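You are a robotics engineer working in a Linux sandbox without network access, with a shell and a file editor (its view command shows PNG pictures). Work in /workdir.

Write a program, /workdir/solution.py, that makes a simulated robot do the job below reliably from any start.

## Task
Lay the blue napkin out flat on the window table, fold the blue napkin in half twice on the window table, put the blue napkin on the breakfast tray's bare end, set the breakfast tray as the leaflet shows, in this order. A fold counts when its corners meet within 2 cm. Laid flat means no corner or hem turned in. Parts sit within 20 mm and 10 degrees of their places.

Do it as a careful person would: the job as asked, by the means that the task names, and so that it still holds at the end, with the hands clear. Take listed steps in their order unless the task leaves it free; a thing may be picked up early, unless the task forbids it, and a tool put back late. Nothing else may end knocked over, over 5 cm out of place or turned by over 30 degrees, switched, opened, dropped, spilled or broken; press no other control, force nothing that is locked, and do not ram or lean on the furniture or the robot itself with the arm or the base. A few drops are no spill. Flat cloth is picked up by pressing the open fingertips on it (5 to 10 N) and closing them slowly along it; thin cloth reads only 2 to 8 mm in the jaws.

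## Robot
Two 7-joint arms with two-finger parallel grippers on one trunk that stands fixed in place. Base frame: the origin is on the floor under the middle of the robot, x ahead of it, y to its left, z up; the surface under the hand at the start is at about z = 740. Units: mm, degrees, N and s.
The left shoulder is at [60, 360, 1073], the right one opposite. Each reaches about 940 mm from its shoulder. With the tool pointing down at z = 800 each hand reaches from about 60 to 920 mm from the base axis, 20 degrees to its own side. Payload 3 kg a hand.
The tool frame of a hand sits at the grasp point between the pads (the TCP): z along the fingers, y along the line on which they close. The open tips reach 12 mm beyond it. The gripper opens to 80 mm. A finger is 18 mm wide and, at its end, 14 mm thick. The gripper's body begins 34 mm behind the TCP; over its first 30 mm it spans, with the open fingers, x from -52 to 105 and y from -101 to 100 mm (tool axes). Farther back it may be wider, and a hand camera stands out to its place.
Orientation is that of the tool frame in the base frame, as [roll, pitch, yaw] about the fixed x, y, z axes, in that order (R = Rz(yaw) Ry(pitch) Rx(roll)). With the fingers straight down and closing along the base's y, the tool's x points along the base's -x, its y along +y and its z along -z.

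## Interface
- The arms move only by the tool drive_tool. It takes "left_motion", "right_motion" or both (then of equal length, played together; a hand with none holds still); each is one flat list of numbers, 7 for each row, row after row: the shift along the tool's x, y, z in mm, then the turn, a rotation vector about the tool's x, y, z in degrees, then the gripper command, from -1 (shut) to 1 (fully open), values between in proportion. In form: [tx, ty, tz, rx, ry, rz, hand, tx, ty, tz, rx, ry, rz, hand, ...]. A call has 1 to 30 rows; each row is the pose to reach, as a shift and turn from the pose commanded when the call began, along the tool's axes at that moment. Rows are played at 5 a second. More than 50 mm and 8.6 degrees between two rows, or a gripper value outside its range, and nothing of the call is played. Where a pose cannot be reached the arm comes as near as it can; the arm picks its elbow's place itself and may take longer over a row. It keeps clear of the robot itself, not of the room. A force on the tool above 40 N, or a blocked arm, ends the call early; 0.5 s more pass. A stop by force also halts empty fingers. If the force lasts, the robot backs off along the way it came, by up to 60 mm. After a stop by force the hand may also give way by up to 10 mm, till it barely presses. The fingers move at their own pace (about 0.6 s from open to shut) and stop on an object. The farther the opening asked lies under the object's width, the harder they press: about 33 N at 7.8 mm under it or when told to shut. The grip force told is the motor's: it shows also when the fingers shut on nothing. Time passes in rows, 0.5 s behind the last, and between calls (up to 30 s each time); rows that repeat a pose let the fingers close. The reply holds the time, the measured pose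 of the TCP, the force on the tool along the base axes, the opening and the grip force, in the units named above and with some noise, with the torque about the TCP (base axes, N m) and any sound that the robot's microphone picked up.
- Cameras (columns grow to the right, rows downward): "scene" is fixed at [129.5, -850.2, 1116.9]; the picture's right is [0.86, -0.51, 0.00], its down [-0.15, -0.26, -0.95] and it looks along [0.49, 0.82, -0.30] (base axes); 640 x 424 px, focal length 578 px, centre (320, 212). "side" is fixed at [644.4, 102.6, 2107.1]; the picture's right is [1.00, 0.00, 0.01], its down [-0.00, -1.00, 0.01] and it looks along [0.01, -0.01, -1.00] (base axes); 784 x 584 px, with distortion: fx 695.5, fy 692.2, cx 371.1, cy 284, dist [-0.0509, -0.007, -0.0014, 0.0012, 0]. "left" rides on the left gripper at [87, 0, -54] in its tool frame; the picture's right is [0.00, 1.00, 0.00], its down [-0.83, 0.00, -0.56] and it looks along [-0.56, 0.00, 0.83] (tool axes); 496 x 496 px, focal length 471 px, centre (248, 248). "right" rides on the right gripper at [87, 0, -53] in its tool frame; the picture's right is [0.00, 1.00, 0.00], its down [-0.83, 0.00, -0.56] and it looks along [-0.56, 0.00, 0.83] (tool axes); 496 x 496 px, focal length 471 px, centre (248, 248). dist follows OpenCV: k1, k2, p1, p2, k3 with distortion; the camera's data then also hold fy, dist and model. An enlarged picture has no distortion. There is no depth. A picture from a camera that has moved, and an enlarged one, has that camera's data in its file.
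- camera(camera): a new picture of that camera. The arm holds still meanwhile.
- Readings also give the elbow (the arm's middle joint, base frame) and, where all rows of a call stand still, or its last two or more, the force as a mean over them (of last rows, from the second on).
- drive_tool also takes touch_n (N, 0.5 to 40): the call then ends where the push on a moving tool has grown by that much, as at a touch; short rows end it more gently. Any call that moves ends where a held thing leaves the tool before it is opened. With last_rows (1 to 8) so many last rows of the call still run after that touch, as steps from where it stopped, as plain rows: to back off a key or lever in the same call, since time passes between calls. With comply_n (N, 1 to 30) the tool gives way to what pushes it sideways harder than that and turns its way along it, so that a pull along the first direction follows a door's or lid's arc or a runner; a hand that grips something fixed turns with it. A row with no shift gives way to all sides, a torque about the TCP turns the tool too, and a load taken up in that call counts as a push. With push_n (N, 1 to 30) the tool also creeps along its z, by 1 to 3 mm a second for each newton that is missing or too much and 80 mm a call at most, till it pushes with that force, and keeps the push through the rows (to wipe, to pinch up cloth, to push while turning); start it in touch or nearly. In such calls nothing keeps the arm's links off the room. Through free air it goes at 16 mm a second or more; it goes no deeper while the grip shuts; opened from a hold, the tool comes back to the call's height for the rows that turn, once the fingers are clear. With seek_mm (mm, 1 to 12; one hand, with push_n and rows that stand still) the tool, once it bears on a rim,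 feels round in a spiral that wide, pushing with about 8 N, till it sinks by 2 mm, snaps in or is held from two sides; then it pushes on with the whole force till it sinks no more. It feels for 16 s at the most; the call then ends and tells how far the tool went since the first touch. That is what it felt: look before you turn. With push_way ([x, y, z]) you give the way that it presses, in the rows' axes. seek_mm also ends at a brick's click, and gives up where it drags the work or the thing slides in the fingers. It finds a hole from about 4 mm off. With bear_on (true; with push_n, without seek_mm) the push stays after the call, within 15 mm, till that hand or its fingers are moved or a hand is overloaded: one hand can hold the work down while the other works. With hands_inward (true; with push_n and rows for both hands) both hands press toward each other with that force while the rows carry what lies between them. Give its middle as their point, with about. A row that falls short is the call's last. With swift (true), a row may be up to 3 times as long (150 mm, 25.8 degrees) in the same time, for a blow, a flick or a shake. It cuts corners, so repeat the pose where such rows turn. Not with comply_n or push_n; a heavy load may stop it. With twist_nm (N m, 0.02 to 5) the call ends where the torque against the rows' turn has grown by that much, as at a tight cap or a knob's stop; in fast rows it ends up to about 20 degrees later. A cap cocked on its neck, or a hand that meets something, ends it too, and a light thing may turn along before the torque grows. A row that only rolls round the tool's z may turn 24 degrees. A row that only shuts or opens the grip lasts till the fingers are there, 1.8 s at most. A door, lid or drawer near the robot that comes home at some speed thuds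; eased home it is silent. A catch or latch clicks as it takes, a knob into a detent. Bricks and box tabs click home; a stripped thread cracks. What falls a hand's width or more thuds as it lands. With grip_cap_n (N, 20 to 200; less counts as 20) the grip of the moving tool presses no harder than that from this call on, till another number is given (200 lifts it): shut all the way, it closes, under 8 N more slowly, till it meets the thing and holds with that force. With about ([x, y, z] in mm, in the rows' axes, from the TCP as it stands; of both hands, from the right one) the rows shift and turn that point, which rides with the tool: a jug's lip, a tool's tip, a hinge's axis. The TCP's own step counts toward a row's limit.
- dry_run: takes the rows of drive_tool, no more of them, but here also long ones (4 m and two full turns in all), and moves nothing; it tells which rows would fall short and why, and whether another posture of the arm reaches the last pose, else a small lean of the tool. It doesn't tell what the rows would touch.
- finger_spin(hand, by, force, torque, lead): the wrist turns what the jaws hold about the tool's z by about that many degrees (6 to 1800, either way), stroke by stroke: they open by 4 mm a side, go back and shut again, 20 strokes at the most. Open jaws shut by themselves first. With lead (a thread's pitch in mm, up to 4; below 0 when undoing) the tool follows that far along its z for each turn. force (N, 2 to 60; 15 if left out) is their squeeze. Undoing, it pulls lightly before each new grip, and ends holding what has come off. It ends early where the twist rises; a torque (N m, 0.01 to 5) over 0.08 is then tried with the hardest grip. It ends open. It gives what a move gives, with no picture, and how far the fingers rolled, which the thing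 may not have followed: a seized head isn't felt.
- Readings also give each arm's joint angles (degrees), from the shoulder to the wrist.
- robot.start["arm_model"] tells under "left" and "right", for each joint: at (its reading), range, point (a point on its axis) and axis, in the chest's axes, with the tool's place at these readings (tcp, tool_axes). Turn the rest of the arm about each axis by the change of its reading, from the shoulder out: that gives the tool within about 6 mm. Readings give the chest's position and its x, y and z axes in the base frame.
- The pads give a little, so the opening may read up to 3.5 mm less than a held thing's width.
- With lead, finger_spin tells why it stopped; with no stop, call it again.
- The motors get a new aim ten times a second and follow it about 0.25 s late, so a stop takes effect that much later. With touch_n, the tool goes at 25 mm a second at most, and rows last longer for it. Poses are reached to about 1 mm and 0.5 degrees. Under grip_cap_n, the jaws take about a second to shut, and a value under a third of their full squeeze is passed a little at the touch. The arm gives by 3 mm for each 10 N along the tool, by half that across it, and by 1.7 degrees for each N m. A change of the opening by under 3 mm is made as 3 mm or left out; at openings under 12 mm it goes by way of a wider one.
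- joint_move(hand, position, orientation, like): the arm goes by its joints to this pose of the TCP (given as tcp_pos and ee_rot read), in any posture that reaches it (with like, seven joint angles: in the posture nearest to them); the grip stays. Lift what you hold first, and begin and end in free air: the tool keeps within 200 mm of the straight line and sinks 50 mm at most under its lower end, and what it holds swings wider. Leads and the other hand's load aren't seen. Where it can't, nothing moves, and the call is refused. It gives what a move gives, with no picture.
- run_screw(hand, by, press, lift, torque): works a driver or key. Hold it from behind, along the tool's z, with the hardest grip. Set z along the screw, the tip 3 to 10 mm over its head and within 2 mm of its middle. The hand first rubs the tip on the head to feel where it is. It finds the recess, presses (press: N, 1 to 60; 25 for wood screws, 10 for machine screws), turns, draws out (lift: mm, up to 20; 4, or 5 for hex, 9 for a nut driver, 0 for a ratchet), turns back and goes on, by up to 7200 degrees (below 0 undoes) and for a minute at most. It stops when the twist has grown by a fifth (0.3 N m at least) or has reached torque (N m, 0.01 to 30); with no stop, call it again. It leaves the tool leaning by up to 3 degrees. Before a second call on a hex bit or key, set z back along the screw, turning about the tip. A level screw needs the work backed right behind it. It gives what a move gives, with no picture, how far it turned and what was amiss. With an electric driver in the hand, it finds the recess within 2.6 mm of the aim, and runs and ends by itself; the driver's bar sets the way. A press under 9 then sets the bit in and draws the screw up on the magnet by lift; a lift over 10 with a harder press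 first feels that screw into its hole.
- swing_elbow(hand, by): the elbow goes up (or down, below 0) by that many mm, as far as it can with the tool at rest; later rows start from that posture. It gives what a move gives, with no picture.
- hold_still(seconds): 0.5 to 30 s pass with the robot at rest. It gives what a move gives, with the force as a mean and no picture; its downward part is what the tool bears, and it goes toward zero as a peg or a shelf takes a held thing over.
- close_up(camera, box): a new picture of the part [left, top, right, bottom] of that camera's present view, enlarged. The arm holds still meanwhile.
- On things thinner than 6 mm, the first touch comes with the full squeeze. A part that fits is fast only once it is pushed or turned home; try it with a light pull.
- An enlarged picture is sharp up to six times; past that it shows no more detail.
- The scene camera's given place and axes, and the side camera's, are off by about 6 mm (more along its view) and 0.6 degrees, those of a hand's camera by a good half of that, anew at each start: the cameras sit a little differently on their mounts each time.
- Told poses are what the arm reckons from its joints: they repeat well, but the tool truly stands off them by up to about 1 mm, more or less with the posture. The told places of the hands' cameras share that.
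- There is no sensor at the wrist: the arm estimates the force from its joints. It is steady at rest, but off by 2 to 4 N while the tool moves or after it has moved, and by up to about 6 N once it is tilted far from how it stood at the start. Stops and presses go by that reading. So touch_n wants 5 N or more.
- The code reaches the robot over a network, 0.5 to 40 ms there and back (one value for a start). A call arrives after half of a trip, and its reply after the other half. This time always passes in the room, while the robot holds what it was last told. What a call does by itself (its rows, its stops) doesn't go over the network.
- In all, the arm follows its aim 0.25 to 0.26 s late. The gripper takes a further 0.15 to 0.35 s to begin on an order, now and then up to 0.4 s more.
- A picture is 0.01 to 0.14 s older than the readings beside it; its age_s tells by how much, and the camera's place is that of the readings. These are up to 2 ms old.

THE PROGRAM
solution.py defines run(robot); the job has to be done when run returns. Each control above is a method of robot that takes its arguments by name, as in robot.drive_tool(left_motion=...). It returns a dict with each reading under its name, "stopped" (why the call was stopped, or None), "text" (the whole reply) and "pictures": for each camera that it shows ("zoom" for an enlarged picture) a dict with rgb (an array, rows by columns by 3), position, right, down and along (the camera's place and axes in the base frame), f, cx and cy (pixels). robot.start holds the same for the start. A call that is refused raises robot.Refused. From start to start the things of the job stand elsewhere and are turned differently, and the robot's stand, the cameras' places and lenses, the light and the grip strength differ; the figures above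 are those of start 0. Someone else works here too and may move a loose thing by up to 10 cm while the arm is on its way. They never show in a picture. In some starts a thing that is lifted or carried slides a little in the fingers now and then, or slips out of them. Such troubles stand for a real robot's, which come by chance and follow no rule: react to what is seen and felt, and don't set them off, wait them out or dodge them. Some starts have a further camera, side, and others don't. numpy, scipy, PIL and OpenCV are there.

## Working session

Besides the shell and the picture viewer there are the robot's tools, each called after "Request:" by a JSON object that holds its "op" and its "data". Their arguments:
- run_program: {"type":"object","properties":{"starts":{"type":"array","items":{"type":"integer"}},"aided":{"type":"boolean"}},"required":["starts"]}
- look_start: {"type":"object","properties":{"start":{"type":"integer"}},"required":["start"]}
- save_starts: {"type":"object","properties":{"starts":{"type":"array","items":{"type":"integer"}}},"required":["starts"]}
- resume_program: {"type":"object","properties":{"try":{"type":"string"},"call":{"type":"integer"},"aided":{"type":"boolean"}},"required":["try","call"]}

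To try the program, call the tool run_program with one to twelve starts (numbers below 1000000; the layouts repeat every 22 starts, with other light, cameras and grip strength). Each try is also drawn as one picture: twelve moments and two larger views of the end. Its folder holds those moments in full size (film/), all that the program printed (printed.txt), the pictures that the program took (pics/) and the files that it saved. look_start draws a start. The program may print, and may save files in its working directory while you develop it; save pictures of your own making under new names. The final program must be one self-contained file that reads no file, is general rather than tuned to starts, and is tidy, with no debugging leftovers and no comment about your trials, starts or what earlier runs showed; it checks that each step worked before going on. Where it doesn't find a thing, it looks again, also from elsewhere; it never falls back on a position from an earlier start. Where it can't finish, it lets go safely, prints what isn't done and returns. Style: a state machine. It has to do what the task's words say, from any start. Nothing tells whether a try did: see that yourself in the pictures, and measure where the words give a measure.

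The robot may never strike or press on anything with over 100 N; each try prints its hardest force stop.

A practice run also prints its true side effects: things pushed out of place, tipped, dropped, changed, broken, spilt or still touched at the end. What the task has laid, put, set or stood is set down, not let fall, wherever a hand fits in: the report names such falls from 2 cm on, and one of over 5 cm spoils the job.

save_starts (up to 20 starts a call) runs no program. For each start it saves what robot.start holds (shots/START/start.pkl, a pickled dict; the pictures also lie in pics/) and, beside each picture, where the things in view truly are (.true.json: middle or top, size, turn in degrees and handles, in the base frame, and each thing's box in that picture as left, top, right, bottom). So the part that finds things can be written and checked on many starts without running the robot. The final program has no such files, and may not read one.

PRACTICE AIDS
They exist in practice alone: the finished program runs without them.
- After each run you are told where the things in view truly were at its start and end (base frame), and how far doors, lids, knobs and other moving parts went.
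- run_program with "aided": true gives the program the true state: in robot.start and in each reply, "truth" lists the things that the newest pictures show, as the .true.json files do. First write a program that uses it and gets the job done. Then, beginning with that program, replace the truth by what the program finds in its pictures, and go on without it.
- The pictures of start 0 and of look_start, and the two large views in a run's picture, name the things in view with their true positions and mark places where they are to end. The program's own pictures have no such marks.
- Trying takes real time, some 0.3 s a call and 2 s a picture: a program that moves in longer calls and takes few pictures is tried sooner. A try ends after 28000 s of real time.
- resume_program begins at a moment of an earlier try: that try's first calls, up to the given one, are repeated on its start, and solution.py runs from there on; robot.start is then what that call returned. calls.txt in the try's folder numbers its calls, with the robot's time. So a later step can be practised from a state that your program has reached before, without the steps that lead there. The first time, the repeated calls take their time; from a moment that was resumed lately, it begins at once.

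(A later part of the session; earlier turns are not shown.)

```bash
cd /workdir; cat src/h_job.py
```

```text
# ---------------------------------------------------------------- the job

class Job:
    """A state machine: each state is a method that acts, checks the result and gives the next state.
    After a setback it goes on with `self.recovery`."""

    MOST_VISITS = 120

    def __init__(self, robot):
        self.arms = Arms(robot)
        self.place = Workplace(self.arms)
        self.draper = Draper(self.place)
        self.left, self.right = (Handler(hand, self.place) for hand in HANDS)
        self.troubles = (Setback, robot.Refused, ValueError, LookupError)
        self.visits, self.recent = Counter(), Counter()
        self.recovery = self.survey
        self.outline = self.sheet = self.flat = self.tip = self.part = None
        self.turned = self.napkin_set = False
        self.folds = self.best_area = self.leeway = self.searches = 0

    def run(self, state):
        while state:
            name = state.__name__
            self.visits[name] += 1
            self.recent[name] += 1
            if self.visits[name] > self.MOST_VISITS:
                return self.give_up()
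            if dev_stop(self, name): return #D
            try:
                state = state()
            except self.troubles as trouble:
                log('SETBACK', trouble, hands()) #D
                print(f"{name}: {trouble}")
                state = self.recovery

    def may(self, state, most):
        """Whether the state has been tried fewer than `most` times since the napkin was last lifted."""
        return self.recent[state.__name__] < most

    def give_up(self):
        for release in (self.left.put_aside, self.right.put_aside, self.draper.put_down, self.finish):
            try:
                release()
            except self.troubles as trouble:
                print(f"give_up: {trouble}")
        steps = [("lay the napkin out flat", self.folds > 0), ("fold the napkin twice", self.folds == 2),
                 ("put the napkin on the tray", self.napkin_set)]
        steps += [(f"set the {shape.name} in its place", self.place.is_set(shape)) for shape in LEAFLET]
        print("Not done:", "; ".join(step for step, done in steps if not done) or "the last check")

    def finish(self):
        if self.place.edge and not any(map(self.draper.holds, HANDS)):
            self.place.withdraw(*HANDS)

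    def survey(self):
        arms, place = self.arms, self.place
        aside = (0, 120, -120)[(self.visits["survey"] - 1) % 3]
        arms.move({hand: [Pose((450, 330 * SIDE[hand] + aside, 1150))] for hand in HANDS})
        for hand in HANDS:
            arms.calibrate(hand)
        place.see_table()
        place.withdraw(*HANDS)
        for hand in HANDS:
            arms.calibrate(hand)
        place.see_table()
        place.feel_edge()
        for attempt in range(3):
            if len(place.things) < len(LEAFLET):
                place.see_crockery(place.zones(attempt)[0])
        log('survey edge', place.edge, 'mid', round(place.middle), 'lane', round(place.lane)) #D
        self.recovery = self.release_napkin
        return self.inspect_napkin

    # ------------------------------------------------------------ napkin

    def inspect_napkin(self):
        self.outline = self.draper.overview()
        return self.judge_napkin

    def inspect_tray(self):
        self.outline = self.draper.tray_view()
        return self.judge_napkin

    def judge_napkin(self):
        sheet = self.sheet = Sheet(self.outline)
        on_tray = self.place.tray.covers(sheet.centre)
        hanging = self.outline.points[:, 0].min() < self.place.edge and not on_tray
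        log('TRAY' if on_tray else f'LOOK {self.folds}', sheet_text(sheet), 'short', self.shortfall(on_tray) if self.folds else '', cloth()) #D
        if self.folds == 2 and sheet.is_square() and self.shortfall(on_tray) < (19 if on_tray else 14):
            state = self.settle_napkin if on_tray else self.move_napkin if self.turned else self.turn_square
        elif self.folds == 1 and sheet.is_strip() and self.shortfall(on_tray) < 14:
            state = self.fold_again if sheet.size[0] > sheet.size[1] else self.turn_strip
        else:
            state = self.pull_in if self.folds and hanging else None
        if state and self.may(state, 3):
            return state
        self.folds = 0
        return self.slide_napkin if hanging and self.may(self.slide_napkin, 2) else self.judge_flatness

    def shortfall(self, on_tray):
        """How far the top layer's corners lie short of those under them. Which corners of the flat
        napkin they are follows from the way it has been folded and turned."""
        if self.folds == 2:
            now, flat = (0, 3) if on_tray else (1, 0) if self.turned else (3, 0)
        elif self.sheet.size[0] > self.sheet.size[1]:
            now, flat = [3, 2], [0, 3]
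        else:
            return (self.sheet.margins - self.flat.margins)[[0, 3]].max()
        return (self.sheet.margins[now] - self.flat.margins[flat, ::-1]).max()

    def judge_flatness(self):
        """A slight curl that stays however often the napkin is laid anew is put up with in the end."""
        sheet = self.sheet
        if sheet.is_flat(self.leeway) and self.may(self.fold_once, 2):
            return self.fold_once
        if sheet.size.min() < CLOTH - 15:
            return self.take_hem
        near, far = sheet.flaws[[0, 3]].max(), sheet.flaws[[1, 2]].max()
        if 12 <= near < 60 and far < 12 + self.leeway and self.may(self.smooth_corner, 2):
            return self.smooth_corner
        self.leeway = min(self.leeway + 2 * sheet.is_flat(10), 10)
        if far > 13 and far > near:
            self.tip = sheet.corners[3 if sheet.flaws[1] > sheet.flaws[2] else 0]
            return self.take_corner
        return self.take_hem

    def slide_napkin(self):
        far = [hem for hem in self.outline.hems() if hem.inward[0] < -0.8 and hem.length > 225]
        if not far:
            return self.take_hem
        self.draper.slide(far[0])
        return self.inspect_napkin

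    def pull_in(self):
        self.draper.pull_in(self.sheet)
        return self.inspect_napkin

    def smooth_corner(self):
        self.draper.smooth(self.sheet, max((0, 3), key=lambda index: self.sheet.flaws[index]))
        return self.inspect_napkin

    def take_hem(self):
        """Lifting the napkin by a hem frees what is turned in on the opposite side. That is done
        as long as the napkin grows by it."""
        area = len(self.outline.points)
        hems = [hem for hem in self.outline.hems() if hem.length > (200 if area > 0.55 * CLOTH ** 2 else 290)
                and abs(hem.inward[0]) > 0.7 and min(hem.left[0], hem.right[0]) > self.place.edge]
        log('hems', [(round(h.length), round(azimuth(h.inward))) for h in hems], 'stalls', self.best_area) #D
        if area > 1.02 * self.best_area:
            self.best_area = area
            for hem in sorted(hems, key=lambda hem: -hem.length + 12 * hem.inward[0]):
                if self.draper.take_hem(self.outline, hem):
                    return self.lay_toward if hem.inward[0] > 0 else self.lay_away
        return self.take_corner

    def take_corner(self):
        """Takes the tip that is known to be a corner, or else the likeliest tips in turn."""
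        spots = self.outline.tips() + [Spot(self.outline.points.mean(0) + vec(0, 30), vec(0, -1))]
        if self.tip is None:
            first = (self.visits["take_corner"] - 1) % min(3, len(spots))
            spots = spots[first:] + spots[:first]
        else:
            spots.sort(key=lambda spot: norm(spot.point - self.tip) > 45)
        if not self.draper.pinch_rim("left", spots):
            raise Setback("the pinch has missed the napkin")
        return self.draw_out

    def draw_out(self):
        """A napkin that hangs from a corner is long, and the opposite corner trails."""
        self.recent.clear()
        self.best_area = 0
        self.draper.draw_out()
        self.outline = self.draper.watch()
        self.tip, length = self.draper.trailing_tip(self.outline)
        spots = self.draper.side_spots(self.outline, self.tip) #D
        log('drawn span', round(length), 'wedge', round(self.outline.wedge(self.tip, 100)[0]), 'side', round(norm(spots[0].point - self.tip)) if spots else 0, hands(), cloth()) #D
        return self.take_side if length > CLOTH + 20 else self.release_napkin

    def take_side(self):
        spot = self.draper.pinch_rim("right", self.draper.side_spots(self.outline, self.tip), turn=45)
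        if spot is None:
            self.outline = self.draper.watch()
            return self.take_side if self.may(self.take_side, 3) else self.release_napkin
        log('side', round(norm(spot.point - self.tip)), I(spot.point)) #D
        self.tip = None
        self.draper.open_up()
        return self.take_neighbour

    def take_neighbour(self):
        if self.draper.pinch_rim("right", self.draper.neighbour_spots(self.draper.watch()), turn=50):
            return self.lay_toward
        return self.take_neighbour if self.may(self.take_neighbour, 3) else self.release_napkin

    def lay_toward(self):
        self.recent.clear()
        self.draper.lay_toward()
        return self.inspect_napkin

    def lay_away(self):
        self.recent.clear()
        self.draper.lay_away()
        return self.inspect_napkin

    def release_napkin(self):
        self.draper.put_down()
        return self.inspect_napkin

    def fold_once(self):
        self.draper.fold(self.sheet)
        self.folds, self.flat, self.best_area, self.tip = 1, self.sheet, 0, None
        return self.inspect_napkin

    def turn_strip(self):
        self.draper.crease(self.sheet, HANDS)
        self.draper.turn(self.sheet)
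        return self.inspect_napkin

    def fold_again(self):
        self.draper.fold(self.sheet)
        self.folds, self.turned = 2, False
        return self.inspect_napkin

    def turn_square(self):
        self.draper.crease(self.sheet, ["left"])
        self.draper.turn_round(self.sheet)
        self.turned = True
        return self.inspect_napkin

    def move_napkin(self):
        self.place.withdraw(*HANDS)
        self.place.see_tray()
        self.draper.shift(self.sheet, self.place.bare_end())
        return self.inspect_tray

    def settle_napkin(self):
        """Slides the napkin to the middle of the bare end, square with the tray."""
        self.place.see_tray()
        goal, angle = self.place.bare_end(), azimuth(self.place.tray.along) - azimuth(self.sheet.along)
        self.napkin_set = norm(self.sheet.centre - goal) < (12 if self.napkin_set else 8) and abs(angle) < 6
        if self.napkin_set:
            self.recovery = self.release_part
            return self.finish if all(map(self.place.is_set, LEAFLET)) else self.inspect_setting
        self.draper.shove(self.sheet, {"left": vec(0, 0)}, goal, angle)
        return self.inspect_tray if self.recovery == self.release_napkin else self.inspect_setting

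    # ------------------------------------------------------------ crockery

    def inspect_setting(self):
        place = self.place
        place.withdraw(*HANDS)
        place.see_tray()
        if place.mats:
            place.see_crockery(place.zones()[3])
        else:
            place.see_mats(place.zones(self.visits["inspect_setting"] - 1)[3])
        return self.choose_part

    def choose_part(self):
        due = [shape for shape in LEAFLET if not self.place.is_set(shape)]
        if not due:
            return self.review
        if due[0] not in self.place.things or (len(self.place.things) < len(LEAFLET) and self.searches < 2):
            return self.find_parts
        self.searches, self.part = 0, due[0]
        return self.uncover_part if self.place.covered(self.part) else self.set_part

    def find_parts(self):
        if self.searches % 2:
            self.place.mirages.clear()
        for zone in self.place.zones(self.searches)[:3]:
            if len(self.place.things) < len(LEAFLET):
                self.place.see_crockery(zone)
        self.searches += 1
        return self.choose_part if self.searches < 7 else self.give_up

    def set_part(self):
        """The left hand sets the part in its place. What it cannot get at is first put in the middle of the table."""
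        place, shape = self.place, self.part
        ways = [(self.left, True, Handler.WORST), (self.left, False, Handler.WORST), (self.right, False, Handler.WORST)]
        if place.things[shape].place[1] < place.middle - 110:
            place.see_crockery(place.zones()[0])
            ways = [(self.left, True, 8), ways[2], ways[0], ways[1]]
        if shape not in place.things:
            return self.find_parts
        for handler, final, limit in ways:
            if handler.transfer(shape, (lambda _: [place.goal(shape)]) if final else place.rests, limit):
                return self.inspect_setting if final else self.choose_part
        place.doubt(shape)
        raise Setback(f"neither hand can take the {shape.name}")

    def uncover_part(self):
        if not self.left.transfer(PARTNER[self.part], self.place.rests):
            raise Setback(f"the {self.part.name} cannot be freed")
        return self.inspect_setting

    def release_part(self):
        self.left.put_aside()
        self.right.put_aside()
        return self.inspect_setting

    def review(self):
        """The napkin has to be in its place still."""
        self.sheet = Sheet(self.draper.tray_view())
        log('REVIEW', sheet_text(self.sheet), cloth()) #D
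        self.napkin_set = self.napkin_set and self.sheet.size.min() > CLOTH / 2 - 20
        return self.settle_napkin if self.sheet.size.min() > CLOTH / 2 - 20 else self.give_up


def run(robot):
    job = Job(robot)
    job.run(job.survey)
```

```bash
cd /workdir; cat src/c_cloth.py; sed -n 276,281p src/f_drape.py; cat dev/build.py; cat dev/sub.py
```

```text
# ---------------------------------------------------------------- seeing the napkin

CLOTH = 325.0
Spot = namedtuple("Spot", "point inward")


class Hem(namedtuple("Hem", "left right inward")):
    """A straight stretch of the napkin's rim; its ends are named as seen from the robot."""

    @property
    def length(self):
        return norm(self.left - self.right)


class Outline(TopView):
    """The napkin's outline on a level surface."""

    def __init__(self, view, low, high, z):
        super().__init__(view, low, high, z)
        smooth = cv2.GaussianBlur(view.rgb.astype(np.float32), (0, 0), 0.8)
        self.blueness = self.sample((smooth[..., 2] - smooth[..., 0]) / (smooth.sum(2) + 30))
        values = self.blueness[self.seen]
        if (values > 0.08).sum() < 1500 or (values < 0).sum() < 1500:
            raise Setback("the napkin is not in sight")
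        level = np.clip((np.percentile(values[values > 0.08], 70) + np.median(values[values < 0])) / 2, 0.01, 0.09)
        blue = cv2.morphologyEx(((self.blueness > level) & self.seen).astype(np.uint8), cv2.MORPH_OPEN, disc(2))
        joined = cv2.morphologyEx(np.pad(blue, 20), cv2.MORPH_CLOSE, disc(15))[20:-20, 20:-20]
        self.mask = ndimage.binary_fill_holes(largest_patch(joined))
        self.points = self.xy[self.mask]
        if len(self.points) < 2500:
            raise Setback("the napkin is not in sight")
        self.contour = cv2.findContours(self.mask.astype(np.uint8), cv2.RETR_EXTERNAL, cv2.CHAIN_APPROX_NONE)[0][0]
        self.rim = self.contour[:, 0, ::-1] + self.low
        clear = cv2.erode(np.pad(self.seen.astype(np.uint8), 1), disc(4))[1:-1, 1:-1]
        self.sure = self.value(clear, self.rim) > 0

    def wedge(self, tip, radius=24.0):
        """The outline's angle at a point of its rim, and the direction into the cloth."""
        offsets = self.points - tip
        near = offsets[np.hypot(*offsets.T) < radius]
        return 360 * len(near) / (np.pi * radius ** 2), unit(near.mean(0) if len(near) else offsets.mean(0))

    def spot(self, point, radius=24.0):
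        return Spot(point, self.wedge(point, radius)[1])

    def tips(self):
        """The outline's tips, those most like a corner first."""
        kernel = disc(22).astype(np.float32)
        share = cv2.filter2D(self.mask.astype(np.float32), -1, kernel / kernel.sum(), borderType=cv2.BORDER_CONSTANT)
        rim = self.rim[self.sure]
        angles, found = 360 * self.value(share, rim), []
        for i in np.argsort(angles):
            if angles[i] < 150 and all(norm(rim[i] - rim[j]) > 35 for j in found):
                found.append(i)
        return [self.spot(rim[i]) for i in sorted(found, key=lambda i: abs(angles[i] - 75))]

    def hems(self):
        """The straight stretches of the rim that run with the napkin's stripes, the longest first."""
        slopes = (cv2.Sobel(self.blueness, cv2.CV_32F, 0, 1) + 1j * cv2.Sobel(self.blueness, cv2.CV_32F, 1, 0))[self.mask]
        vertices = cv2.approxPolyDP(self.contour, 5, True)[:, 0, ::-1] + self.low
        found = []
        for a, b in zip(vertices, np.roll(vertices, -1, 0)):
            if norm(b - a) < 70:
                continue
            run = np.array([a, (a + b) / 2, b])
            for _ in range(2):
                middle = run.mean(0)
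                along = np.linalg.svd(run - middle, full_matrices=False)[2][0]
                beside = np.abs((self.rim - middle) @ across(along))
                start = np.argmin(np.hypot(*(self.rim - middle).T))
                order = np.roll(np.arange(len(beside)), -start)
                close = (beside < 9)[order] & self.sure[order]
                run = self.rim[order[np.minimum.accumulate(close) | np.minimum.accumulate(close[::-1])[::-1]]]
                if len(run) < 50:
                    break
            else:
                inward = across(along) * np.sign(self.wedge(self.rim[start])[1] @ across(along))
                along = across(inward) * (1 if inward[0] > 0 else -1)
                reach, inset = (run - middle) @ along, (run - middle) @ inward
                depth, place = (self.points - middle) @ inward, (self.points - middle) @ along
                band = slopes[(depth > 8) & (depth < 70) & (place > reach.min() + 8) & (place < reach.max() - 8)]
                band = band / complex(*along)
                with_stripes = (band ** 4 / (np.abs(band) ** 2 + 1e-9)).real.sum() / ((np.abs(band) ** 2).sum() + 1e-9)
                if with_stripes > 0.45:
                    found.append(Hem(run[np.argmax(reach - 0.5 * inset)], run[np.argmin(reach + 0.5 * inset)], inward))
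        found.sort(key=lambda hem: -hem.length)
        return [hem for i, hem in enumerate(found) if all(hem.inward @ other.inward < 0.95 for other in found[:i])]


class Sheet:
    """The rectangle that the napkin covers: `along` is its axis nearest to x, `size` its usual
    extents along and across that axis and `span` its greatest. The corners are counted from the near
    right one by way of the far ones; `cuts` and `flaws` tell how much each of them is short or blunt."""

    def __init__(self, outline):
        box = cv2.boxPoints(cv2.minAreaRect(outline.points.astype(np.float32))).astype(float)
        self.along = heading(wrap(azimuth(box[1] - box[0]), 90))
        self.axes = np.array([self.along, across(self.along)])
        self.local = outline.points @ self.axes.T
        self.bounds = np.array([self.extent(axis, self.local) for axis in (0, 1)])
        self.centre, self.size = self.bounds.mean(1) @ self.axes, self.bounds[:, 1] - self.bounds[:, 0] + 1
        self.span = np.ptp(self.local, axis=0) + 1
        self.whole = bool(outline.sure.mean() > 0.98)
        rim = outline.rim @ self.axes.T
        self.dent = float(np.minimum(rim - self.bounds[:, 0], self.bounds[:, 1] - rim).min(1).max())
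        ways = np.array([(-1, -1), (1, -1), (1, 1), (-1, 1)])
        corners = [outline.points[np.argmax(self.local @ way)] for way in ways]
        self.corners = self.centre + (ways * self.size / 2) @ self.axes
        self.cuts = vec(*((self.corners[i] - corners[i]) @ unit(ways[i] @ self.axes) for i in range(4)))
        self.flaws = np.maximum(self.cuts, [4.6 + self.bluntness(self.local * way) for way in ways])
        self.sides = [norm(corners[i] - corners[i - 1]) for i in range(4)]
        self.diagonals = [norm(corners[i] - corners[i + 2]) for i in range(2)]
        self.margins = np.array([[self.margin(outline, corner, *(-way[:, None] * self.axes)[::order]) for order in (1, -1)]
                                 for corner, way in zip(self.corners, ways)])

    @staticmethod
    def extent(axis, local):
        """Where most lines of points along that axis begin and end."""
        lines = np.round(local[:, 1 - axis]).astype(int)
        return vec(*(np.median(extreme(local[:, axis], lines, np.unique(lines))) for extreme in (ndimage.minimum, ndimage.maximum)))

    @staticmethod
    def bluntness(points):
        """How much the points' outermost corner lacks of a sharp right angle."""
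        reach = points.sum(1)
        return (points[reach > reach.max() - 22].max(0).sum() - reach.max()) / 2 ** 0.5

    @staticmethod
    def margin(outline, corner, inward, aside):
        """How far inside the rim the top layer's first stripe runs, beside a corner. That is farther
        than on the flat napkin where the top layer falls short of those under it."""
        band = corner + np.arange(-20, 110)[:, None, None] * inward + np.arange(12, 50)[:, None] * aside
        rim = int(np.median(np.argmax(outline.value(outline.mask, band), 0)))
        paleness = ndimage.gaussian_filter1d(np.median(outline.value(outline.blueness, band), 1), 4, order=2)
        return 28 + int(np.argmax(np.pad(paleness, (0, 80))[rim + 28:rim + 80]))

    def is_flat(self, leeway=0.0):
        return (self.whole and self.size.min() > CLOTH - 10 and min(self.sides) > CLOTH - 22 - leeway and self.dent < 14 + leeway
                and self.flaws.max() < 12 + leeway and np.ptp(self.diagonals) < 22 + leeway)

    def is_strip(self):
        """Whether it is folded once, hem on hem."""
        short, long = np.argsort(self.size)
        return (-12 < self.size[short] - CLOTH / 2 < 6 and self.size[long] > CLOTH - 15 and self.cuts.max() < 9
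                and self.span[short] < CLOTH / 2 + 15 and self.span[long] < CLOTH + 22)

    def is_square(self):
        """Whether it is folded twice, with no layer turned in or standing out."""
        return (self.size.min() > CLOTH / 2 - 12 and self.size.sum() < CLOTH + 16 and self.span.max() < CLOTH / 2 + 19
                and self.cuts.max() < 7.5 and self.dent < 8 and np.ptp(self.diagonals) < 9.5)
        arms, pair, pulls = self.arms, Pair(self.arms, slack=14), []
        self.carry(pair.swing(130, middle, lean=lean), ease=2)
        while pair.span < CLOTH - 30 and not (len(pulls) > 1 and pulls[-1] - min(pulls) > 2.5):
            pair.span += 10
            self.carry([pair.station(middle, lean=lean)], ease=0, dwell=2)
            pulls.append((arms.force("right")[1] - arms.force("left")[1]) / 2)
import re,sys
head='''"""Lays the napkin out flat, folds it twice, puts it on the tray and sets the tray as the leaflet shows.

`Job`, at the end, is the state machine. It works through a `Draper` for the napkin and a `Handler`
for each hand's crockery; these share a `Workplace`, which holds what the hand cameras have shown,
and move by `Arms`. Lengths are in mm, angles in degrees and forces in N, all in the base frame.
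"""
'''
s=head+''.join(open(f'/workdir/src/{p}.py').read() for p in 'a_base b_arms c_cloth d_parts e_table f_drape h_job'.split())
s=''.join(l for l in s.splitlines(True) if not l.rstrip().endswith('#D'))
open(sys.argv[1] if len(sys.argv)>1 else '/workdir/solution.py','w').write(s)
compile(s,'solution','exec')
L=s.split('\n'); print(len(L),'lines; >120:',sum(len(l)>120 for l in L),'max',max(map(len,L)))
def sub(f,a,b):
    f='/workdir/src/'+{'a':'a_base','b':'b_arms','c':'c_cloth','d':'d_parts','e':'e_table','f':'f_drape','h':'h_job'}[f]+'.py'
    s=open(f).read(); assert s.count(a)==1,(f,a,s.count(a)); open(f,'w').write(s.replace(a,b))
def between(f,a,b,new):
    f='/workdir/src/'+{'a':'a_base','b':'b_arms','c':'c_cloth','d':'d_parts','e':'e_table','f':'f_drape','h':'h_job'}[f]+'.py'
    s=open(f).read(); assert s.count(a)==1,(f,a,s.count(a)); i=s.index(a); j=s.index(b,i); open(f,'w').write(s[:i]+new+s[j:])
```

```bash
cd /workdir; cat src/b_arms.py | sed -n 1,219p; cat dev/e16.py; cat dev/mk.py
```

```text
# ---------------------------------------------------------------- arms

FINGER_EDGE = np.array([(7.2, 13, 11.2), (7.2, 0, 11.2), (5.3, 0, 12.2), (2.0, 0, 12.6), (1.7, 0, 10.7), (-2.5, 0, 12.6),
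                        (-6.3, 0, 12.2), (-8.5, 0, 10.7), (-9.6, 0, 8.8), (-9.9, 0, 6.1), (-6.6, 0, 2.2),
                        (-9.2, 0, 1.6), (-9.0, 0, -5.2)])
HAND_BODY = np.vstack([block((-26, -13, 0, 13, 26), np.linspace(-102, 102, 15), (-34,)),
                       block((-33, 33), np.linspace(-102, 102, 15), (-46, -70)),
                       block((-52,), (-15, 15), (-42, -70)),
                       [(x, y, z) for x, z in ((50, -50), (70, -50), (80, -43), (90, -36), (98, -47), (105, -57), (84, -72))
                        for y in (-22, 0, 22)]])


def finger(opening, side, margin=0.0):
    """Points on a finger, in the tool frame."""
    wide = (-10 - margin, 0, 10 + margin)
    return np.vstack([block(wide, side * (opening / 2 + vec(-margin, thick + margin)), (z,))
                      for z, thick in ((12 + margin, 14), (0, 16), (-12, 20), (-24, 24), (-34, 27))])


class Arms:
    """Both arms: readings, reach and smooth moves through waypoints."""

    WRIST_BACK, WRIST_ASIDE, STRETCH = 207.0, 88.0, 703.0
    UPPER_ARM, FOREARM = 326.0, 393.0
    ROW_TURN = 8.0
    ROLL_RANGE = (-112.0, 202.0)

    def __init__(self, robot):
        self.robot = robot
        self.now = dict(robot.start)
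        self.shoulder = {h: vec(60, 360 * SIDE[h], 1073) for h in HANDS}
        for hand, model in robot.start.get("arm_model", {}).items():
            self.shoulder[hand] = vec(*model["point"][0]) + robot.start["chest position"]
        self.mount_error = {h: np.zeros(3) for h in HANDS}
        self.finger_views = {h: [] for h in HANDS}
        self.opening = {h: 0.0 if self.now[h + "_grip_force"] > 5 else self.width(h) for h in HANDS}

    def call(self, control, **arguments):
        reply = getattr(self.robot, control)(**arguments)
        self.now.update(reply)
        return reply

    def look(self, hand, area=None):
        """A picture of the hand's camera; with `area`, one enlarged to the box around these points."""
        pose = self.pose(hand)
        shift = pose.axes @ self.mount_error[hand]
        view = View(self.call("camera", camera=hand)["pictures"][hand], shift)
        if area is not None:
            pixels = np.clip(view.pixels(area), 0, view.size)
            box = [int(n) for n in (*pixels.min(0), *pixels.max(0))]
            if min(box[2] - box[0], box[3] - box[1]) > 60:
                view = View(self.call("close_up", camera=hand, box=box)["pictures"]["zoom"], shift)
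        for side in (-1, 1):
            view.hide(pose.carry(finger(self.width(hand), side, 1.5)))
        return view

    def calibrate(self, hand):
        """Finds how far the camera sits off its told place, from where it sees the open fingertips."""
        pose = self.pose(hand)
        self.finger_views[hand].append((View(self.call("camera", camera=hand)["pictures"][hand]), pose))
        pieces = [(a + (b - a) * t + vec(0, self.width(hand) / 2, 0), b - a) for a, b in zip(FINGER_EDGE, FINGER_EDGE[1:])
                  for t in np.arange(0.5, norm(b - a)) / norm(b - a)]
        points, tangents = (np.vstack([part, part * (1, -1, 1)]) for part in map(np.array, zip(*pieces)))

        def score(errors, blur):
            total = 0
            for view, seen_from in self.finger_views[hand]:
                edge = seen_from.carry(points - errors[:, None])
                total += view.edge_match(edge, np.cross(edge - view.origin, tangents @ seen_from.axes.T), blur)
            return total / len(self.finger_views[hand])

        error = np.zeros(3)
        for blur, stride in ((6, 3.5), (2, 1.2), (0.7, 0.4)):
            error, match = climb(lambda errors: score(errors, blur), error, np.eye(3) * stride, rounds=7, count=200)
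        if match > 0.3:
            self.mount_error[hand] = error
        return match

    def width(self, hand):
        return float(self.now[hand + "_width"])

    def force(self, hand):
        return np.array(self.now[hand + "_force"], float)

    def bearing(self, hand, p):
        return azimuth(p[:2] - self.shoulder[hand][:2])

    def pose(self, hand):
        p = np.array(self.now[hand + "_tcp_pos"], float)
        axes = Rotation.from_euler("xyz", self.now[hand + "_ee_rot"], degrees=True).as_matrix()
        wrist_roll = self.now[hand + "_joint angles"][6]
        return Pose.from_axes(p, axes, self.bearing(hand, p) + SIDE[hand] * wrist_roll)

    def stretch(self, hand, pose):
        """The distance from shoulder to wrist that the pose asks for."""
        fingers = pose.axes[:, 2]
        arm = pose.p - self.WRIST_BACK * fingers - self.shoulder[hand]
        along = arm @ fingers
        return float(np.hypot(along, norm(arm - along * fingers) - self.WRIST_ASIDE))

    def can_roll(self, hand, pose):
        roll = SIDE[hand] * (self.bearing(hand, pose.p) - pose.yaw)
        return self.ROLL_RANGE[0] <= roll <= self.ROLL_RANGE[1]

    def reachable(self, hand, pose):
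        return self.stretch(hand, pose) <= self.STRETCH and self.can_roll(hand, pose)

    def forearm(self, hand, pose):
        """Points in the forearm, with the elbow up, and in its bulge on the inner side of the wrist."""
        fingers = pose.axes[:, 2]
        back = self.shoulder[hand] - pose.p + self.WRIST_BACK * fingers
        back -= self.WRIST_ASIDE * unit(back - (back @ fingers) * fingers)
        bend = np.arccos(np.clip((self.FOREARM ** 2 + back @ back - self.UPPER_ARM ** 2) / (2 * self.FOREARM * norm(back)), -1, 1))
        way = np.cos(bend) * unit(back) + np.sin(bend) * unit(vec(0, 0, 1) - unit(back)[2] * unit(back))
        bulge = at(across(unit(back[:2])), 0) * 60 * SIDE[hand]
        return self.shoulder[hand] - back + np.vstack([bulge, np.outer((60, 120, 180), way)])

    def apart(self, left, right):
        """Whether the hands, with their wrists and forearms, have room beside each other in these poses."""
        wrists = [pose.p - np.outer((150, 200, 250), pose.axes[:, 2]) for pose in (left, right)]
        bodies = [pose.carry(HAND_BODY) for pose in (left, right)]
        limbs = [np.vstack([wrist, self.forearm(hand, pose)]) for wrist, hand, pose in zip(wrists, HANDS, (left, right))]
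        gaps = ((wrists, 195), (limbs, 154), (bodies, 25), ((wrists[0], bodies[1]), 95), ((wrists[1], bodies[0]), 95))
        return all(distance.cdist(*parts).min() > least for parts, least in gaps)

    def within_reach(self, hand, pose):
        """The pose, leant outward as far as the arm needs to get there."""
        outward = heading(self.bearing(hand, pose.p))

        def leant(angle):
            return Pose(pose.p, pose.yaw, pose.lean + outward * angle)

        def excess(angle):
            return self.stretch(hand, leant(angle)) - self.STRETCH - 3

        if excess(0) <= 0:
            return pose
        most = max(5.0, 55.0 - pose.lean @ outward)
        return leant(optimize.brentq(excess, 0, most, xtol=0.05) if excess(most) < 0 else most)

    def rows_along(self, routes, speed, ease):
        """Cuts the routes into rows of bounded length; the hands pass their waypoints together."""
        hands = list(routes)
        fine = {h: [self.pose(h)] for h in hands}
        last = {h: fine[h][0] for h in hands}
        for leg in range(max(len(route) for route in routes.values())):
            ends = {h: routes[h][min(leg, len(routes[h]) - 1)] for h in hands}
            count = 1 + int(max(max(norm(ends[h].p - last[h].p) / 8, abs(ends[h].yaw - last[h].yaw) / 2,
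                                    norm(ends[h].lean - last[h].lean) / 2) for h in hands))
            for h in hands:
                fine[h] += [self.within_reach(h, last[h].toward(ends[h], (i + 1) / count))
                            for i in range(count)]
            last = ends
        cost = np.max([[max(norm(b.p - a.p) / (speed / 5),
                            (abs(b.yaw - a.yaw) ** 2 + norm(b.lean - a.lean) ** 2) ** 0.5 / (self.ROW_TURN - 0.8))
                        for a, b in zip(fine[h], fine[h][1:])] for h in hands], 0)
        done = np.concatenate([[0], np.cumsum(cost + 1e-9)])
        count = max(1, int(np.ceil(done[-1])) + ease)
        index = np.arange(count)
        weights = np.minimum(1, np.minimum(index + 1, count - index) / (ease + 1))
        while weights.sum() < done[-1]:
            weights = np.insert(weights, len(weights) // 2, 1.0)
        marks = np.interp(np.cumsum(weights) / weights.sum() * done[-1], done, np.arange(len(done)))
        lower = np.minimum(marks.astype(int), len(done) - 2)
        return {h: [fine[h][i].toward(fine[h][i + 1], m - i) for i, m in zip(lower, marks)] for h in hands}

    def play(self, rows, openings, **options):
        """Plays poses and openings row by row; gives the reason of an early stop, if any."""
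        count = len(next(iter(rows.values())))
        for first in range(0, count, 30):
            motions = {}
            for hand, poses in rows.items():
                here = self.pose(hand)
                numbers = []
                for pose, opening in zip(poses[first:first + 30], openings[hand][first:first + 30]):
                    turn = Rotation.from_matrix(here.axes.T @ pose.axes).as_rotvec(degrees=True)
                    numbers += [*(here.axes.T @ (pose.p - here.p)), *turn, np.clip(opening / 40 - 1, -1, 1)]
                    self.opening[hand] = opening
                motions[hand + "_motion"] = [float(n) for n in numbers]
            reply = self.call("drive_tool", **motions, **options)
            if reply["stopped"]:
                return reply["stopped"]
            if any(norm(self.pose(hand).p - poses[:first + 30][-1].p) > 30 for hand, poses in rows.items()):
                return "an arm has fallen short"
        return None

    def move(self, routes, speed=220.0, ease=1, opening=None, dwell=0, **options):
        """Moves one or both hands through their waypoints. `opening` maps a hand to the
        width that it takes on the way."""
        rows = self.rows_along(routes, speed, ease)
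        rows = {h: poses + poses[-1:] * dwell for h, poses in rows.items()}
        openings = {h: [(opening or {}).get(h, self.opening[h])] * len(rows[h]) for h in rows}
        return self.play(rows, openings, **options)

    def twisted(self, hand):
        """Whether the arm has left the posture that the reach model assumes."""
        joints = self.now[hand + "_joint angles"]
        return abs(joints[2]) > 60 or abs(joints[4]) > 90 or joints[5] < 0

    def swing(self, hand, pose, level=False):
        """Takes an empty hand to the pose by its joints, with the elbow up and the wrist in its
        usual posture or, for level fingers, turned over. Tells whether it has got there so."""
        turn = -SIDE[hand] * self.bearing(hand, pose.p - self.WRIST_BACK * pose.axes[:, 2])
        like = (turn - 5, 35, 10, 140, -135, 70, 85) if level else (turn, 0, 0, 115, 0, 65, SIDE[hand] * pose.yaw + turn)
        try:
            self.call("joint_move", hand=hand, position=pose.p.tolist(), like=[float(angle) for angle in like],
                      orientation=Rotation.from_matrix(pose.axes).as_euler("xyz", degrees=True).tolist())
        except self.robot.Refused as refusal:
            log('  REFUSED', hand, refusal, hands(), I(self.now[hand + "_joint angles"])) #D
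            return False
        joints = self.now[hand + "_joint angles"]
        return not level or (-165 < joints[4] < -85 and 35 < joints[6] < 125)

    def grip(self, hands, widths, **options):
        """Steps the jaws of the given hands through the widths, standing still."""
        rows = {h: [self.pose(h)] * len(widths) for h in hands}
        return self.play(rows, {h: list(widths) for h in hands}, **options)
def dev_stop(job,name): return (name in('take_hem','take_corner') and job.arms.now['clock']>1300) or job.arms.now['clock']>2000
import sys
parts=sys.argv[1].split(',')
s=''.join(f"exec(compile(open('/workdir/src/{p}.py').read(),'{p}','exec'))\n" for p in parts)
s+="".join(f"exec(compile(open('/workdir/dev/{p}.py').read(),'{p}','exec'))\n" for p in ['harness']+sys.argv[2:])
open('/workdir/solution.py','w').write(s)
```

```bash
cd /workdir; sed -n 1,265p src/e_table.py; cat dev/off.py
```

```text
# ---------------------------------------------------------------- the workplace

Zone = namedtuple("Zone", "hand pose low high")


class Workplace:
    """What is known of the table: its front edge, the tray with its mats, and the crockery."""

    BOARD, LIPPING, FINGERTIP = 22.0, 3.5, 10.0

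    def __init__(self, arms):
        self.arms = arms
        self.tray = None
        self.mats = {}
        self.things = {}
        self.mirages = []
        self.edge = self.middle = self.far = None

    def lookout(self, hand):
        """Where a hand waits out of the way, with its side of the table in view."""
        return Pose((490, self.tray.centre[1] - 10, 1100) if hand == "left" else (470, self.middle - 320, 1120))

    def rise(self, *hands):
        """Lifts the hands to where they can swing freely; hands that are caught first draw back."""
        for _ in range(3):
            low = {hand: self.arms.pose(hand) for hand in hands if self.arms.pose(hand).p[2] < TABLE + 220}
            if not low or not self.arms.move({hand: [pose.placed(at(pose.p, TABLE + 230))] for hand, pose in low.items()}):
                return
            for hand, pose in low.items():
                self.arms.move({hand: [pose.moved(-45 * pose.axes[:, 2])]}, speed=60)

    def untwist(self, *hands):
        """Brings empty hands to their lookouts with the arms in their usual postures."""
        self.rise(*hands)
        for hand in [hand for hand in sorted(hands, reverse=True) if not self.arms.swing(hand, self.lookout(hand))]:
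            self.arms.swing(hand, self.lookout(hand).moved(vec(80, 60 * SIDE[hand], -40)))

    def approach(self, goals, opening):
        """Takes empty hands to their goals by a way above everything on the table; one after the
        other where they would be in each other's way."""
        arms = self.arms

        def route(hand):
            here, goal = arms.pose(hand), goals[hand]
            safe = TABLE + 115 if norm((goal.p - here.p)[:2]) > 40 else 0
            return [here.raised(max(0, safe - here.p[2])), goal.raised(max(0, safe - goal.p[2])), goal]

        def astray():
            return [hand for hand in goals if norm(arms.pose(hand).p - goals[hand].p) > 12
                    or norm(arms.pose(hand).axes - goals[hand].axes) > 0.2 or abs(arms.opening[hand] - opening) > 1]

        self.untwist(*filter(arms.twisted, goals))
        routes = {hand: route(hand) for hand in astray()}
        if len(routes) == 2 and all(map(arms.apart, *map(arms.rows_along(routes, 220, 0).get, HANDS))):
            arms.move(routes, opening=dict.fromkeys(routes, opening))
        for _ in range(2):
            for hand in sorted(astray(), key=lambda hand: SIDE[hand] * (arms.pose(hand).p[1] - goals[hand].p[1])):
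                arms.move({hand: route(hand)}, opening={hand: opening})

    def withdraw(self, *hands, **poses):
        self.approach({hand: poses.get(hand) or self.lookout(hand) for hand in hands}, 80)

    def clearance(self, pose, openings, obstacles, load=None):
        """The least distance from a hand at any of the openings, and from what it carries, to the things around."""
        body = pose.carry(HAND_BODY)
        points = np.vstack([body] + [pose.carry(finger(opening, side)) for opening in openings for side in (-1, 1)])
        floor = np.where(body[:, 0] < self.edge - 12, 0, TABLE + np.where(body[:, 1] < self.middle - 165, self.BOARD, 8))
        room = min((body[:, 2] - floor).min(), self.far + 10 - points[:, 0].max(), self.tray.rim_gap(points))
        if load:
            points = np.vstack([points, load.points()])
        return min([room] + [thing.gap(points) for thing in obstacles])

    def floor(self, xy):
        return Tray.FLOOR if self.tray.covers(xy) else TABLE

    @property
    def lane(self):
        """The middle of the free part of the table between the crockery and the tray."""
        crockery = max([self.middle - 185] + [thing.place[1] + thing.shape.radius for thing in self.others()])
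        return min((crockery + self.tray.low[1]) / 2, self.middle + 25)

    def see_tray(self):
        view = self.arms.look("left")
        tray = Tray(view)
        if not (300 < tray.length < 430 and 200 < tray.width < 300):
            raise Setback("the tray is not wholly in sight")
        self.tray = tray
        return view

    def see_table(self):
        """The tray, and about where the dark grey floor gives way to the light brown wood of the table."""
        view = self.see_tray()
        self.middle, self.far = self.tray.low[1] - 200, self.tray.high[0] + 35
        top = TopView(view, (380, self.tray.low[1] - 100), (self.tray.low[0] - 8, self.tray.high[1]), TABLE - 30)
        wood = np.median(top.sample(view.channels.sum(2)), 1)
        rise = ndimage.gaussian_filter1d(wood, 2, order=1) * ndimage.minimum_filter1d(top.seen.mean(1).round(), 17)
        self.edge = float(top.xy[np.argmax(rise), 0, 0])
        log('edge', self.edge) #D

    def feel_edge(self):
        """Touches the table's front with the left fingertips, to know its edge to the millimetre."""
        arms, start = self.arms, Pose((self.edge - 42, self.tray.centre[1] - 60, TABLE - 2))
        self.approach({"left": start.raised(30)}, 0)
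        blocked = arms.move({"left": [start]}, ease=0, touch_n=9)
        felt = not blocked and arms.move({"left": [start.moved(vec(50, 0, 0))]}, speed=10, ease=0, touch_n=9)
        contact = arms.pose("left")
        log('felt', contact.p, arms.force("left"), blocked) #D
        arms.move({"left": [contact.moved(vec(-15, 0, height)) for height in (5, 130)]})
        if not felt:
            raise Setback("the table's edge is not where it seems to be")
        self.edge = contact.p[0] + self.FINGERTIP + self.LIPPING

    def bare_end(self):
        return self.tray.point((113, 0))

    def zones(self, attempt=0):
        """The crockery's side, the middle of the table, the tray and the tray's end with the mats,
        each with the pose to see it from; that is another one at each attempt."""
        aside = vec(*((0, 0, 0), (70, -45, -40), (35, 60, -20))[attempt % 3])
        near, far, tray = self.edge, self.far - 20, self.tray
        mats = np.array([tray.point(local) for local in itertools.product((190, 375), (-125, 125))])
        return [Zone(hand, pose.moved(aside), np.array(low), np.array(high)) for hand, pose, low, high in (
            ("right", self.lookout("right"), (near, self.middle - 530), (far, self.middle - 110)),
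            ("left", Pose((near, self.middle + 10, 1120)), (near, self.middle - 190), (far, tray.low[1] + 20)),
            ("left", self.lookout("left"), tray.low - 30, tray.high + 30),
            ("left", self.lookout("left"), mats.min(0), mats.max(0)))]

    def view(self, zone):
        self.withdraw(*HANDS, **{zone.hand: zone.pose})
        return self.arms.look(zone.hand, block(*zip(zone.low, zone.high), (TABLE, TABLE + 60)))

    def see_mats(self, zone):
        """The leaflet puts the bowl on the big mat, the egg cup on the small mat at the tray's end
        and the butter pot on the other."""
        view = self.view(zone)
        big, *smalls = (shape.search(view, zone.low, zone.high, Tray.FLOOR, sink=0.5, tilting=0) for shape in (BIG_MAT, *SMALL_MATS))
        smalls = sorted(sum(smalls, []), key=lambda mat: -mat.score)
        smalls = smalls[:1] + [mat for mat in smalls if norm(mat.place - smalls[0].place) > 45][:1]
        log('mats', [(I(m.place), round(m.score, 2)) for m in big[:1] + smalls]) #D
        if not big or len(smalls) < 2:
            raise Setback("the mats are not all in sight")
        inner, outer = sorted((self.tray.local(mat.place[:2]) for mat in smalls), key=lambda local: local[0])
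        self.mats = {BOWL: self.tray.local(max(big, key=lambda mat: mat.score).place[:2]), CUP: outer, POT: inner}

    def see_crockery(self, zone):
        """Looks for the parts that should be in a zone and for those that are missing. What
        is covered goes where the egg or lid on it has gone."""
        view, choices, seats = self.view(zone), [], {}
        for shape in [shape for shape in LEAFLET if not self.covered(shape)]:
            known, floors = self.things.get(shape), [TABLE + 6]
            if known and not ((zone.low < known.place[:2]) & (known.place[:2] < zone.high)).all():
                continue
            if self.stacked(shape):
                seats[shape] = known.at_height(0)[2]
                floors.append(seats[shape])
            again = known and shape.fit(view, self.things.pop(shape).state, play=3, sink=1, tilting=8)
            if again and norm(again.place - known.place) < 7 and norm(again.tilt - known.tilt) < 8:
                again = Thing(shape, known.state, again.score, known.views or again.views)
            fits, least = ([again], again.score + 0.15) if again and again.score > 0.38 else ([], 0)
            if least < 0.65:
                fits += [fit for floor in floors for fit in shape.search(view, zone.low, zone.high, floor) if fit.score > least]
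            choices.append(fits)
        found = tell_apart([list(filter(self.credible, fits)) for fits in choices])
        self.things.update(found)
        for shape, seat in seats.items():
            if shape in found and not self.stacked(shape) and found[shape].at_height(0)[2] > seat - 7:
                self.things[PARTNER[shape]] = PARTNER[shape].standing(found[shape].place, self.floor(found[shape].place))
        log('crockery', *[show(t) for t in found.values()]) #D

    def others(self, *shapes):
        return [thing for shape, thing in self.things.items() if shape not in shapes]

    def credible(self, thing):
        """Whether the part can be where it seems to be: short of the far things, and in nothing else's place."""
        rivals = self.others(thing.shape, PARTNER.get(thing.shape)) + [seen for seen in self.mirages if seen.shape is thing.shape]
        return thing.place[0] < self.far - 20 and all(norm(thing.place - rival.place) > 24 for rival in rivals)

    def doubt(self, shape):
        """Forgets where a part seemed to be, and for a while does not believe that place again."""
        self.mirages.append(self.things.pop(shape))

    def stacked(self, shape):
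        """Whether the part and its partner are one on the other."""
        pair = [self.things.get(part) for part in (shape, PARTNER.get(shape))]
        return all(pair) and norm((pair[0].place - pair[1].place)[:2]) < 18

    def covered(self, shape):
        return shape not in SEAT_HEIGHTS and self.stacked(shape)

    def goal(self, shape):
        """The part as the leaflet wants it."""
        if shape in SEAT_HEIGHTS:
            return shape.standing(self.things[PARTNER[shape]].place, Tray.FLOOR + SEAT_HEIGHTS[shape])
        return shape.standing(self.tray.point(self.mats[shape]), Tray.FLOOR)

    def is_set(self, shape):
        if shape not in self.things or not self.mats or (shape in SEAT_HEIGHTS and not self.is_set(PARTNER[shape])):
            return False
        thing = self.things[shape]
        error = thing.place - self.goal(shape).place
        return norm(error[:2]) < {EGG: 16, LID: 9}.get(shape, 12) and abs(error[2]) < 7 and norm(thing.tilt) < 8

    def rests(self, thing):
        """Free places in the middle of the table, where both hands reach. A part that lies on its side
        may be put there lying, with its top toward the left shoulder."""
        middle = np.clip(self.middle, -60, 70)
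        spots = [spot for spot in (vec(self.edge + x, middle + y) for y in (0, 70, -50) for x in (135, 75, 205))
                 if spot[1] < self.tray.low[1] - 75 and all(norm(spot - other.place[:2]) > 115 for other in self.others(thing.shape))]
        goals = [thing.shape.standing(spot, TABLE) for spot in spots[:2]]
        if thing.is_lying():
            for spot in spots[:1]:
                turn = self.arms.bearing("left", spot) + 180 - azimuth(thing.tilt)
                goals.append(thing.shape.lying(spot, TABLE, azimuth(thing.tilt) + 30 * round(turn / 30)))
        return goals


# ---------------------------------------------------------------- handling the crockery

Grip = namedtuple("Grip", "height radius wall opening width force")
GRIPS = {
    BOWL: Grip(height=52, radius=49.4, wall=9, opening=36, width=5.5, force=200),
    CUP: Grip(height=40, radius=0, wall=0, opening=68, width=48, force=200),
    EGG: Grip(height=31, radius=0, wall=0, opening=62, width=41, force=20),
    POT: Grip(height=35, radius=0, wall=0, opening=70, width=50, force=200),
    LID: Grip(height=29, radius=0, wall=0, opening=38, width=17, force=200),
}


class Hold:
    """A thing and the pose of the hand that has it."""

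    def __init__(self, pose, thing):
        self.pose, self.thing = pose, thing

    def thing_at(self, pose):
        turn = pose.axes @ self.pose.axes.T
        return Thing(self.thing.shape, (*(pose.p + turn @ (self.thing.place - self.pose.p)), *slope(turn @ self.thing.up)))

    def pose_for(self, goal, yaw_change):
        """The pose that makes the thing stand like `goal`."""
        turn = goal.axes @ spin(yaw_change) @ self.thing.axes.T
        return Pose.from_axes(goal.place + turn @ (self.pose.p - self.thing.place), turn @ self.pose.axes,
                              self.pose.yaw + yaw_change)


class Handler:
    """Picks up, carries and sets down crockery with one hand."""

    HOVER = 55.0
    WORST = 35.0

    def __init__(self, hand, workplace):
        self.hand, self.place, self.arms = hand, workplace, workplace.arms
        self.hold = None
        self.failures = []

    def move(self, *route, **options):
        return self.arms.move({self.hand: route}, **options)

    def awkwardness(self, pose, thing):
        """Infinite for a pose out of reach or without room; large where the hand comes near to something."""
        arms, hand, opening = self.arms, self.hand, GRIPS[thing.shape].opening
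        if not (arms.reachable(hand, pose) and arms.reachable(hand, pose.raised(self.HOVER))):
import sys,glob,pickle,os,re
os.makedirs('/tmp/o_start0',exist_ok=True); os.chdir('/tmp/o_start0')
for p in 'a_base,b_arms,c_cloth,d_parts,e_table,f_drape,h_job'.split(','): exec(compile(open(f'/workdir/src/{p}.py').read(),p,'exec'))
exec(open('/workdir/dev/harness.py').read())
log=keep=lambda *a:None
class Rob:
    class Refused(Exception): pass
    def __init__(s,S): s.start=pickle.load(open(f'/workdir/shots/{S%22}/start.pkl','rb'))
_J={}
def at_pic(rundir,n,z=741):
    """job, outline, true napkin for picture n of a run"""
    if rundir not in _J: _J[rundir]=restore(Rob(int(rundir.split('start')[1])),rundir)
    j=_J[rundir]; d=pickle.load(open(glob.glob(f'/workdir/runs/{rundir}/p{n:03d}*.pkl')[0],'rb')); j.arms.now.update(d['now'])
    j.arms.call=lambda c,**a:{'pictures':{d['cam']:d['pic']}}
    return j,j.draper.outline(d['cam'],z),([t for t in d['truth'] if t['name']=='blue napkin'] or [None])[0]
def looks(run,pat):
    for f in sorted(glob.glob(f'/workdir/runs/{run}_start*/log.txt')):
        for l in open(f):
            if re.search(pat,l): yield f.split('/')[-2],int(l.split()[0][1:]),l
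```

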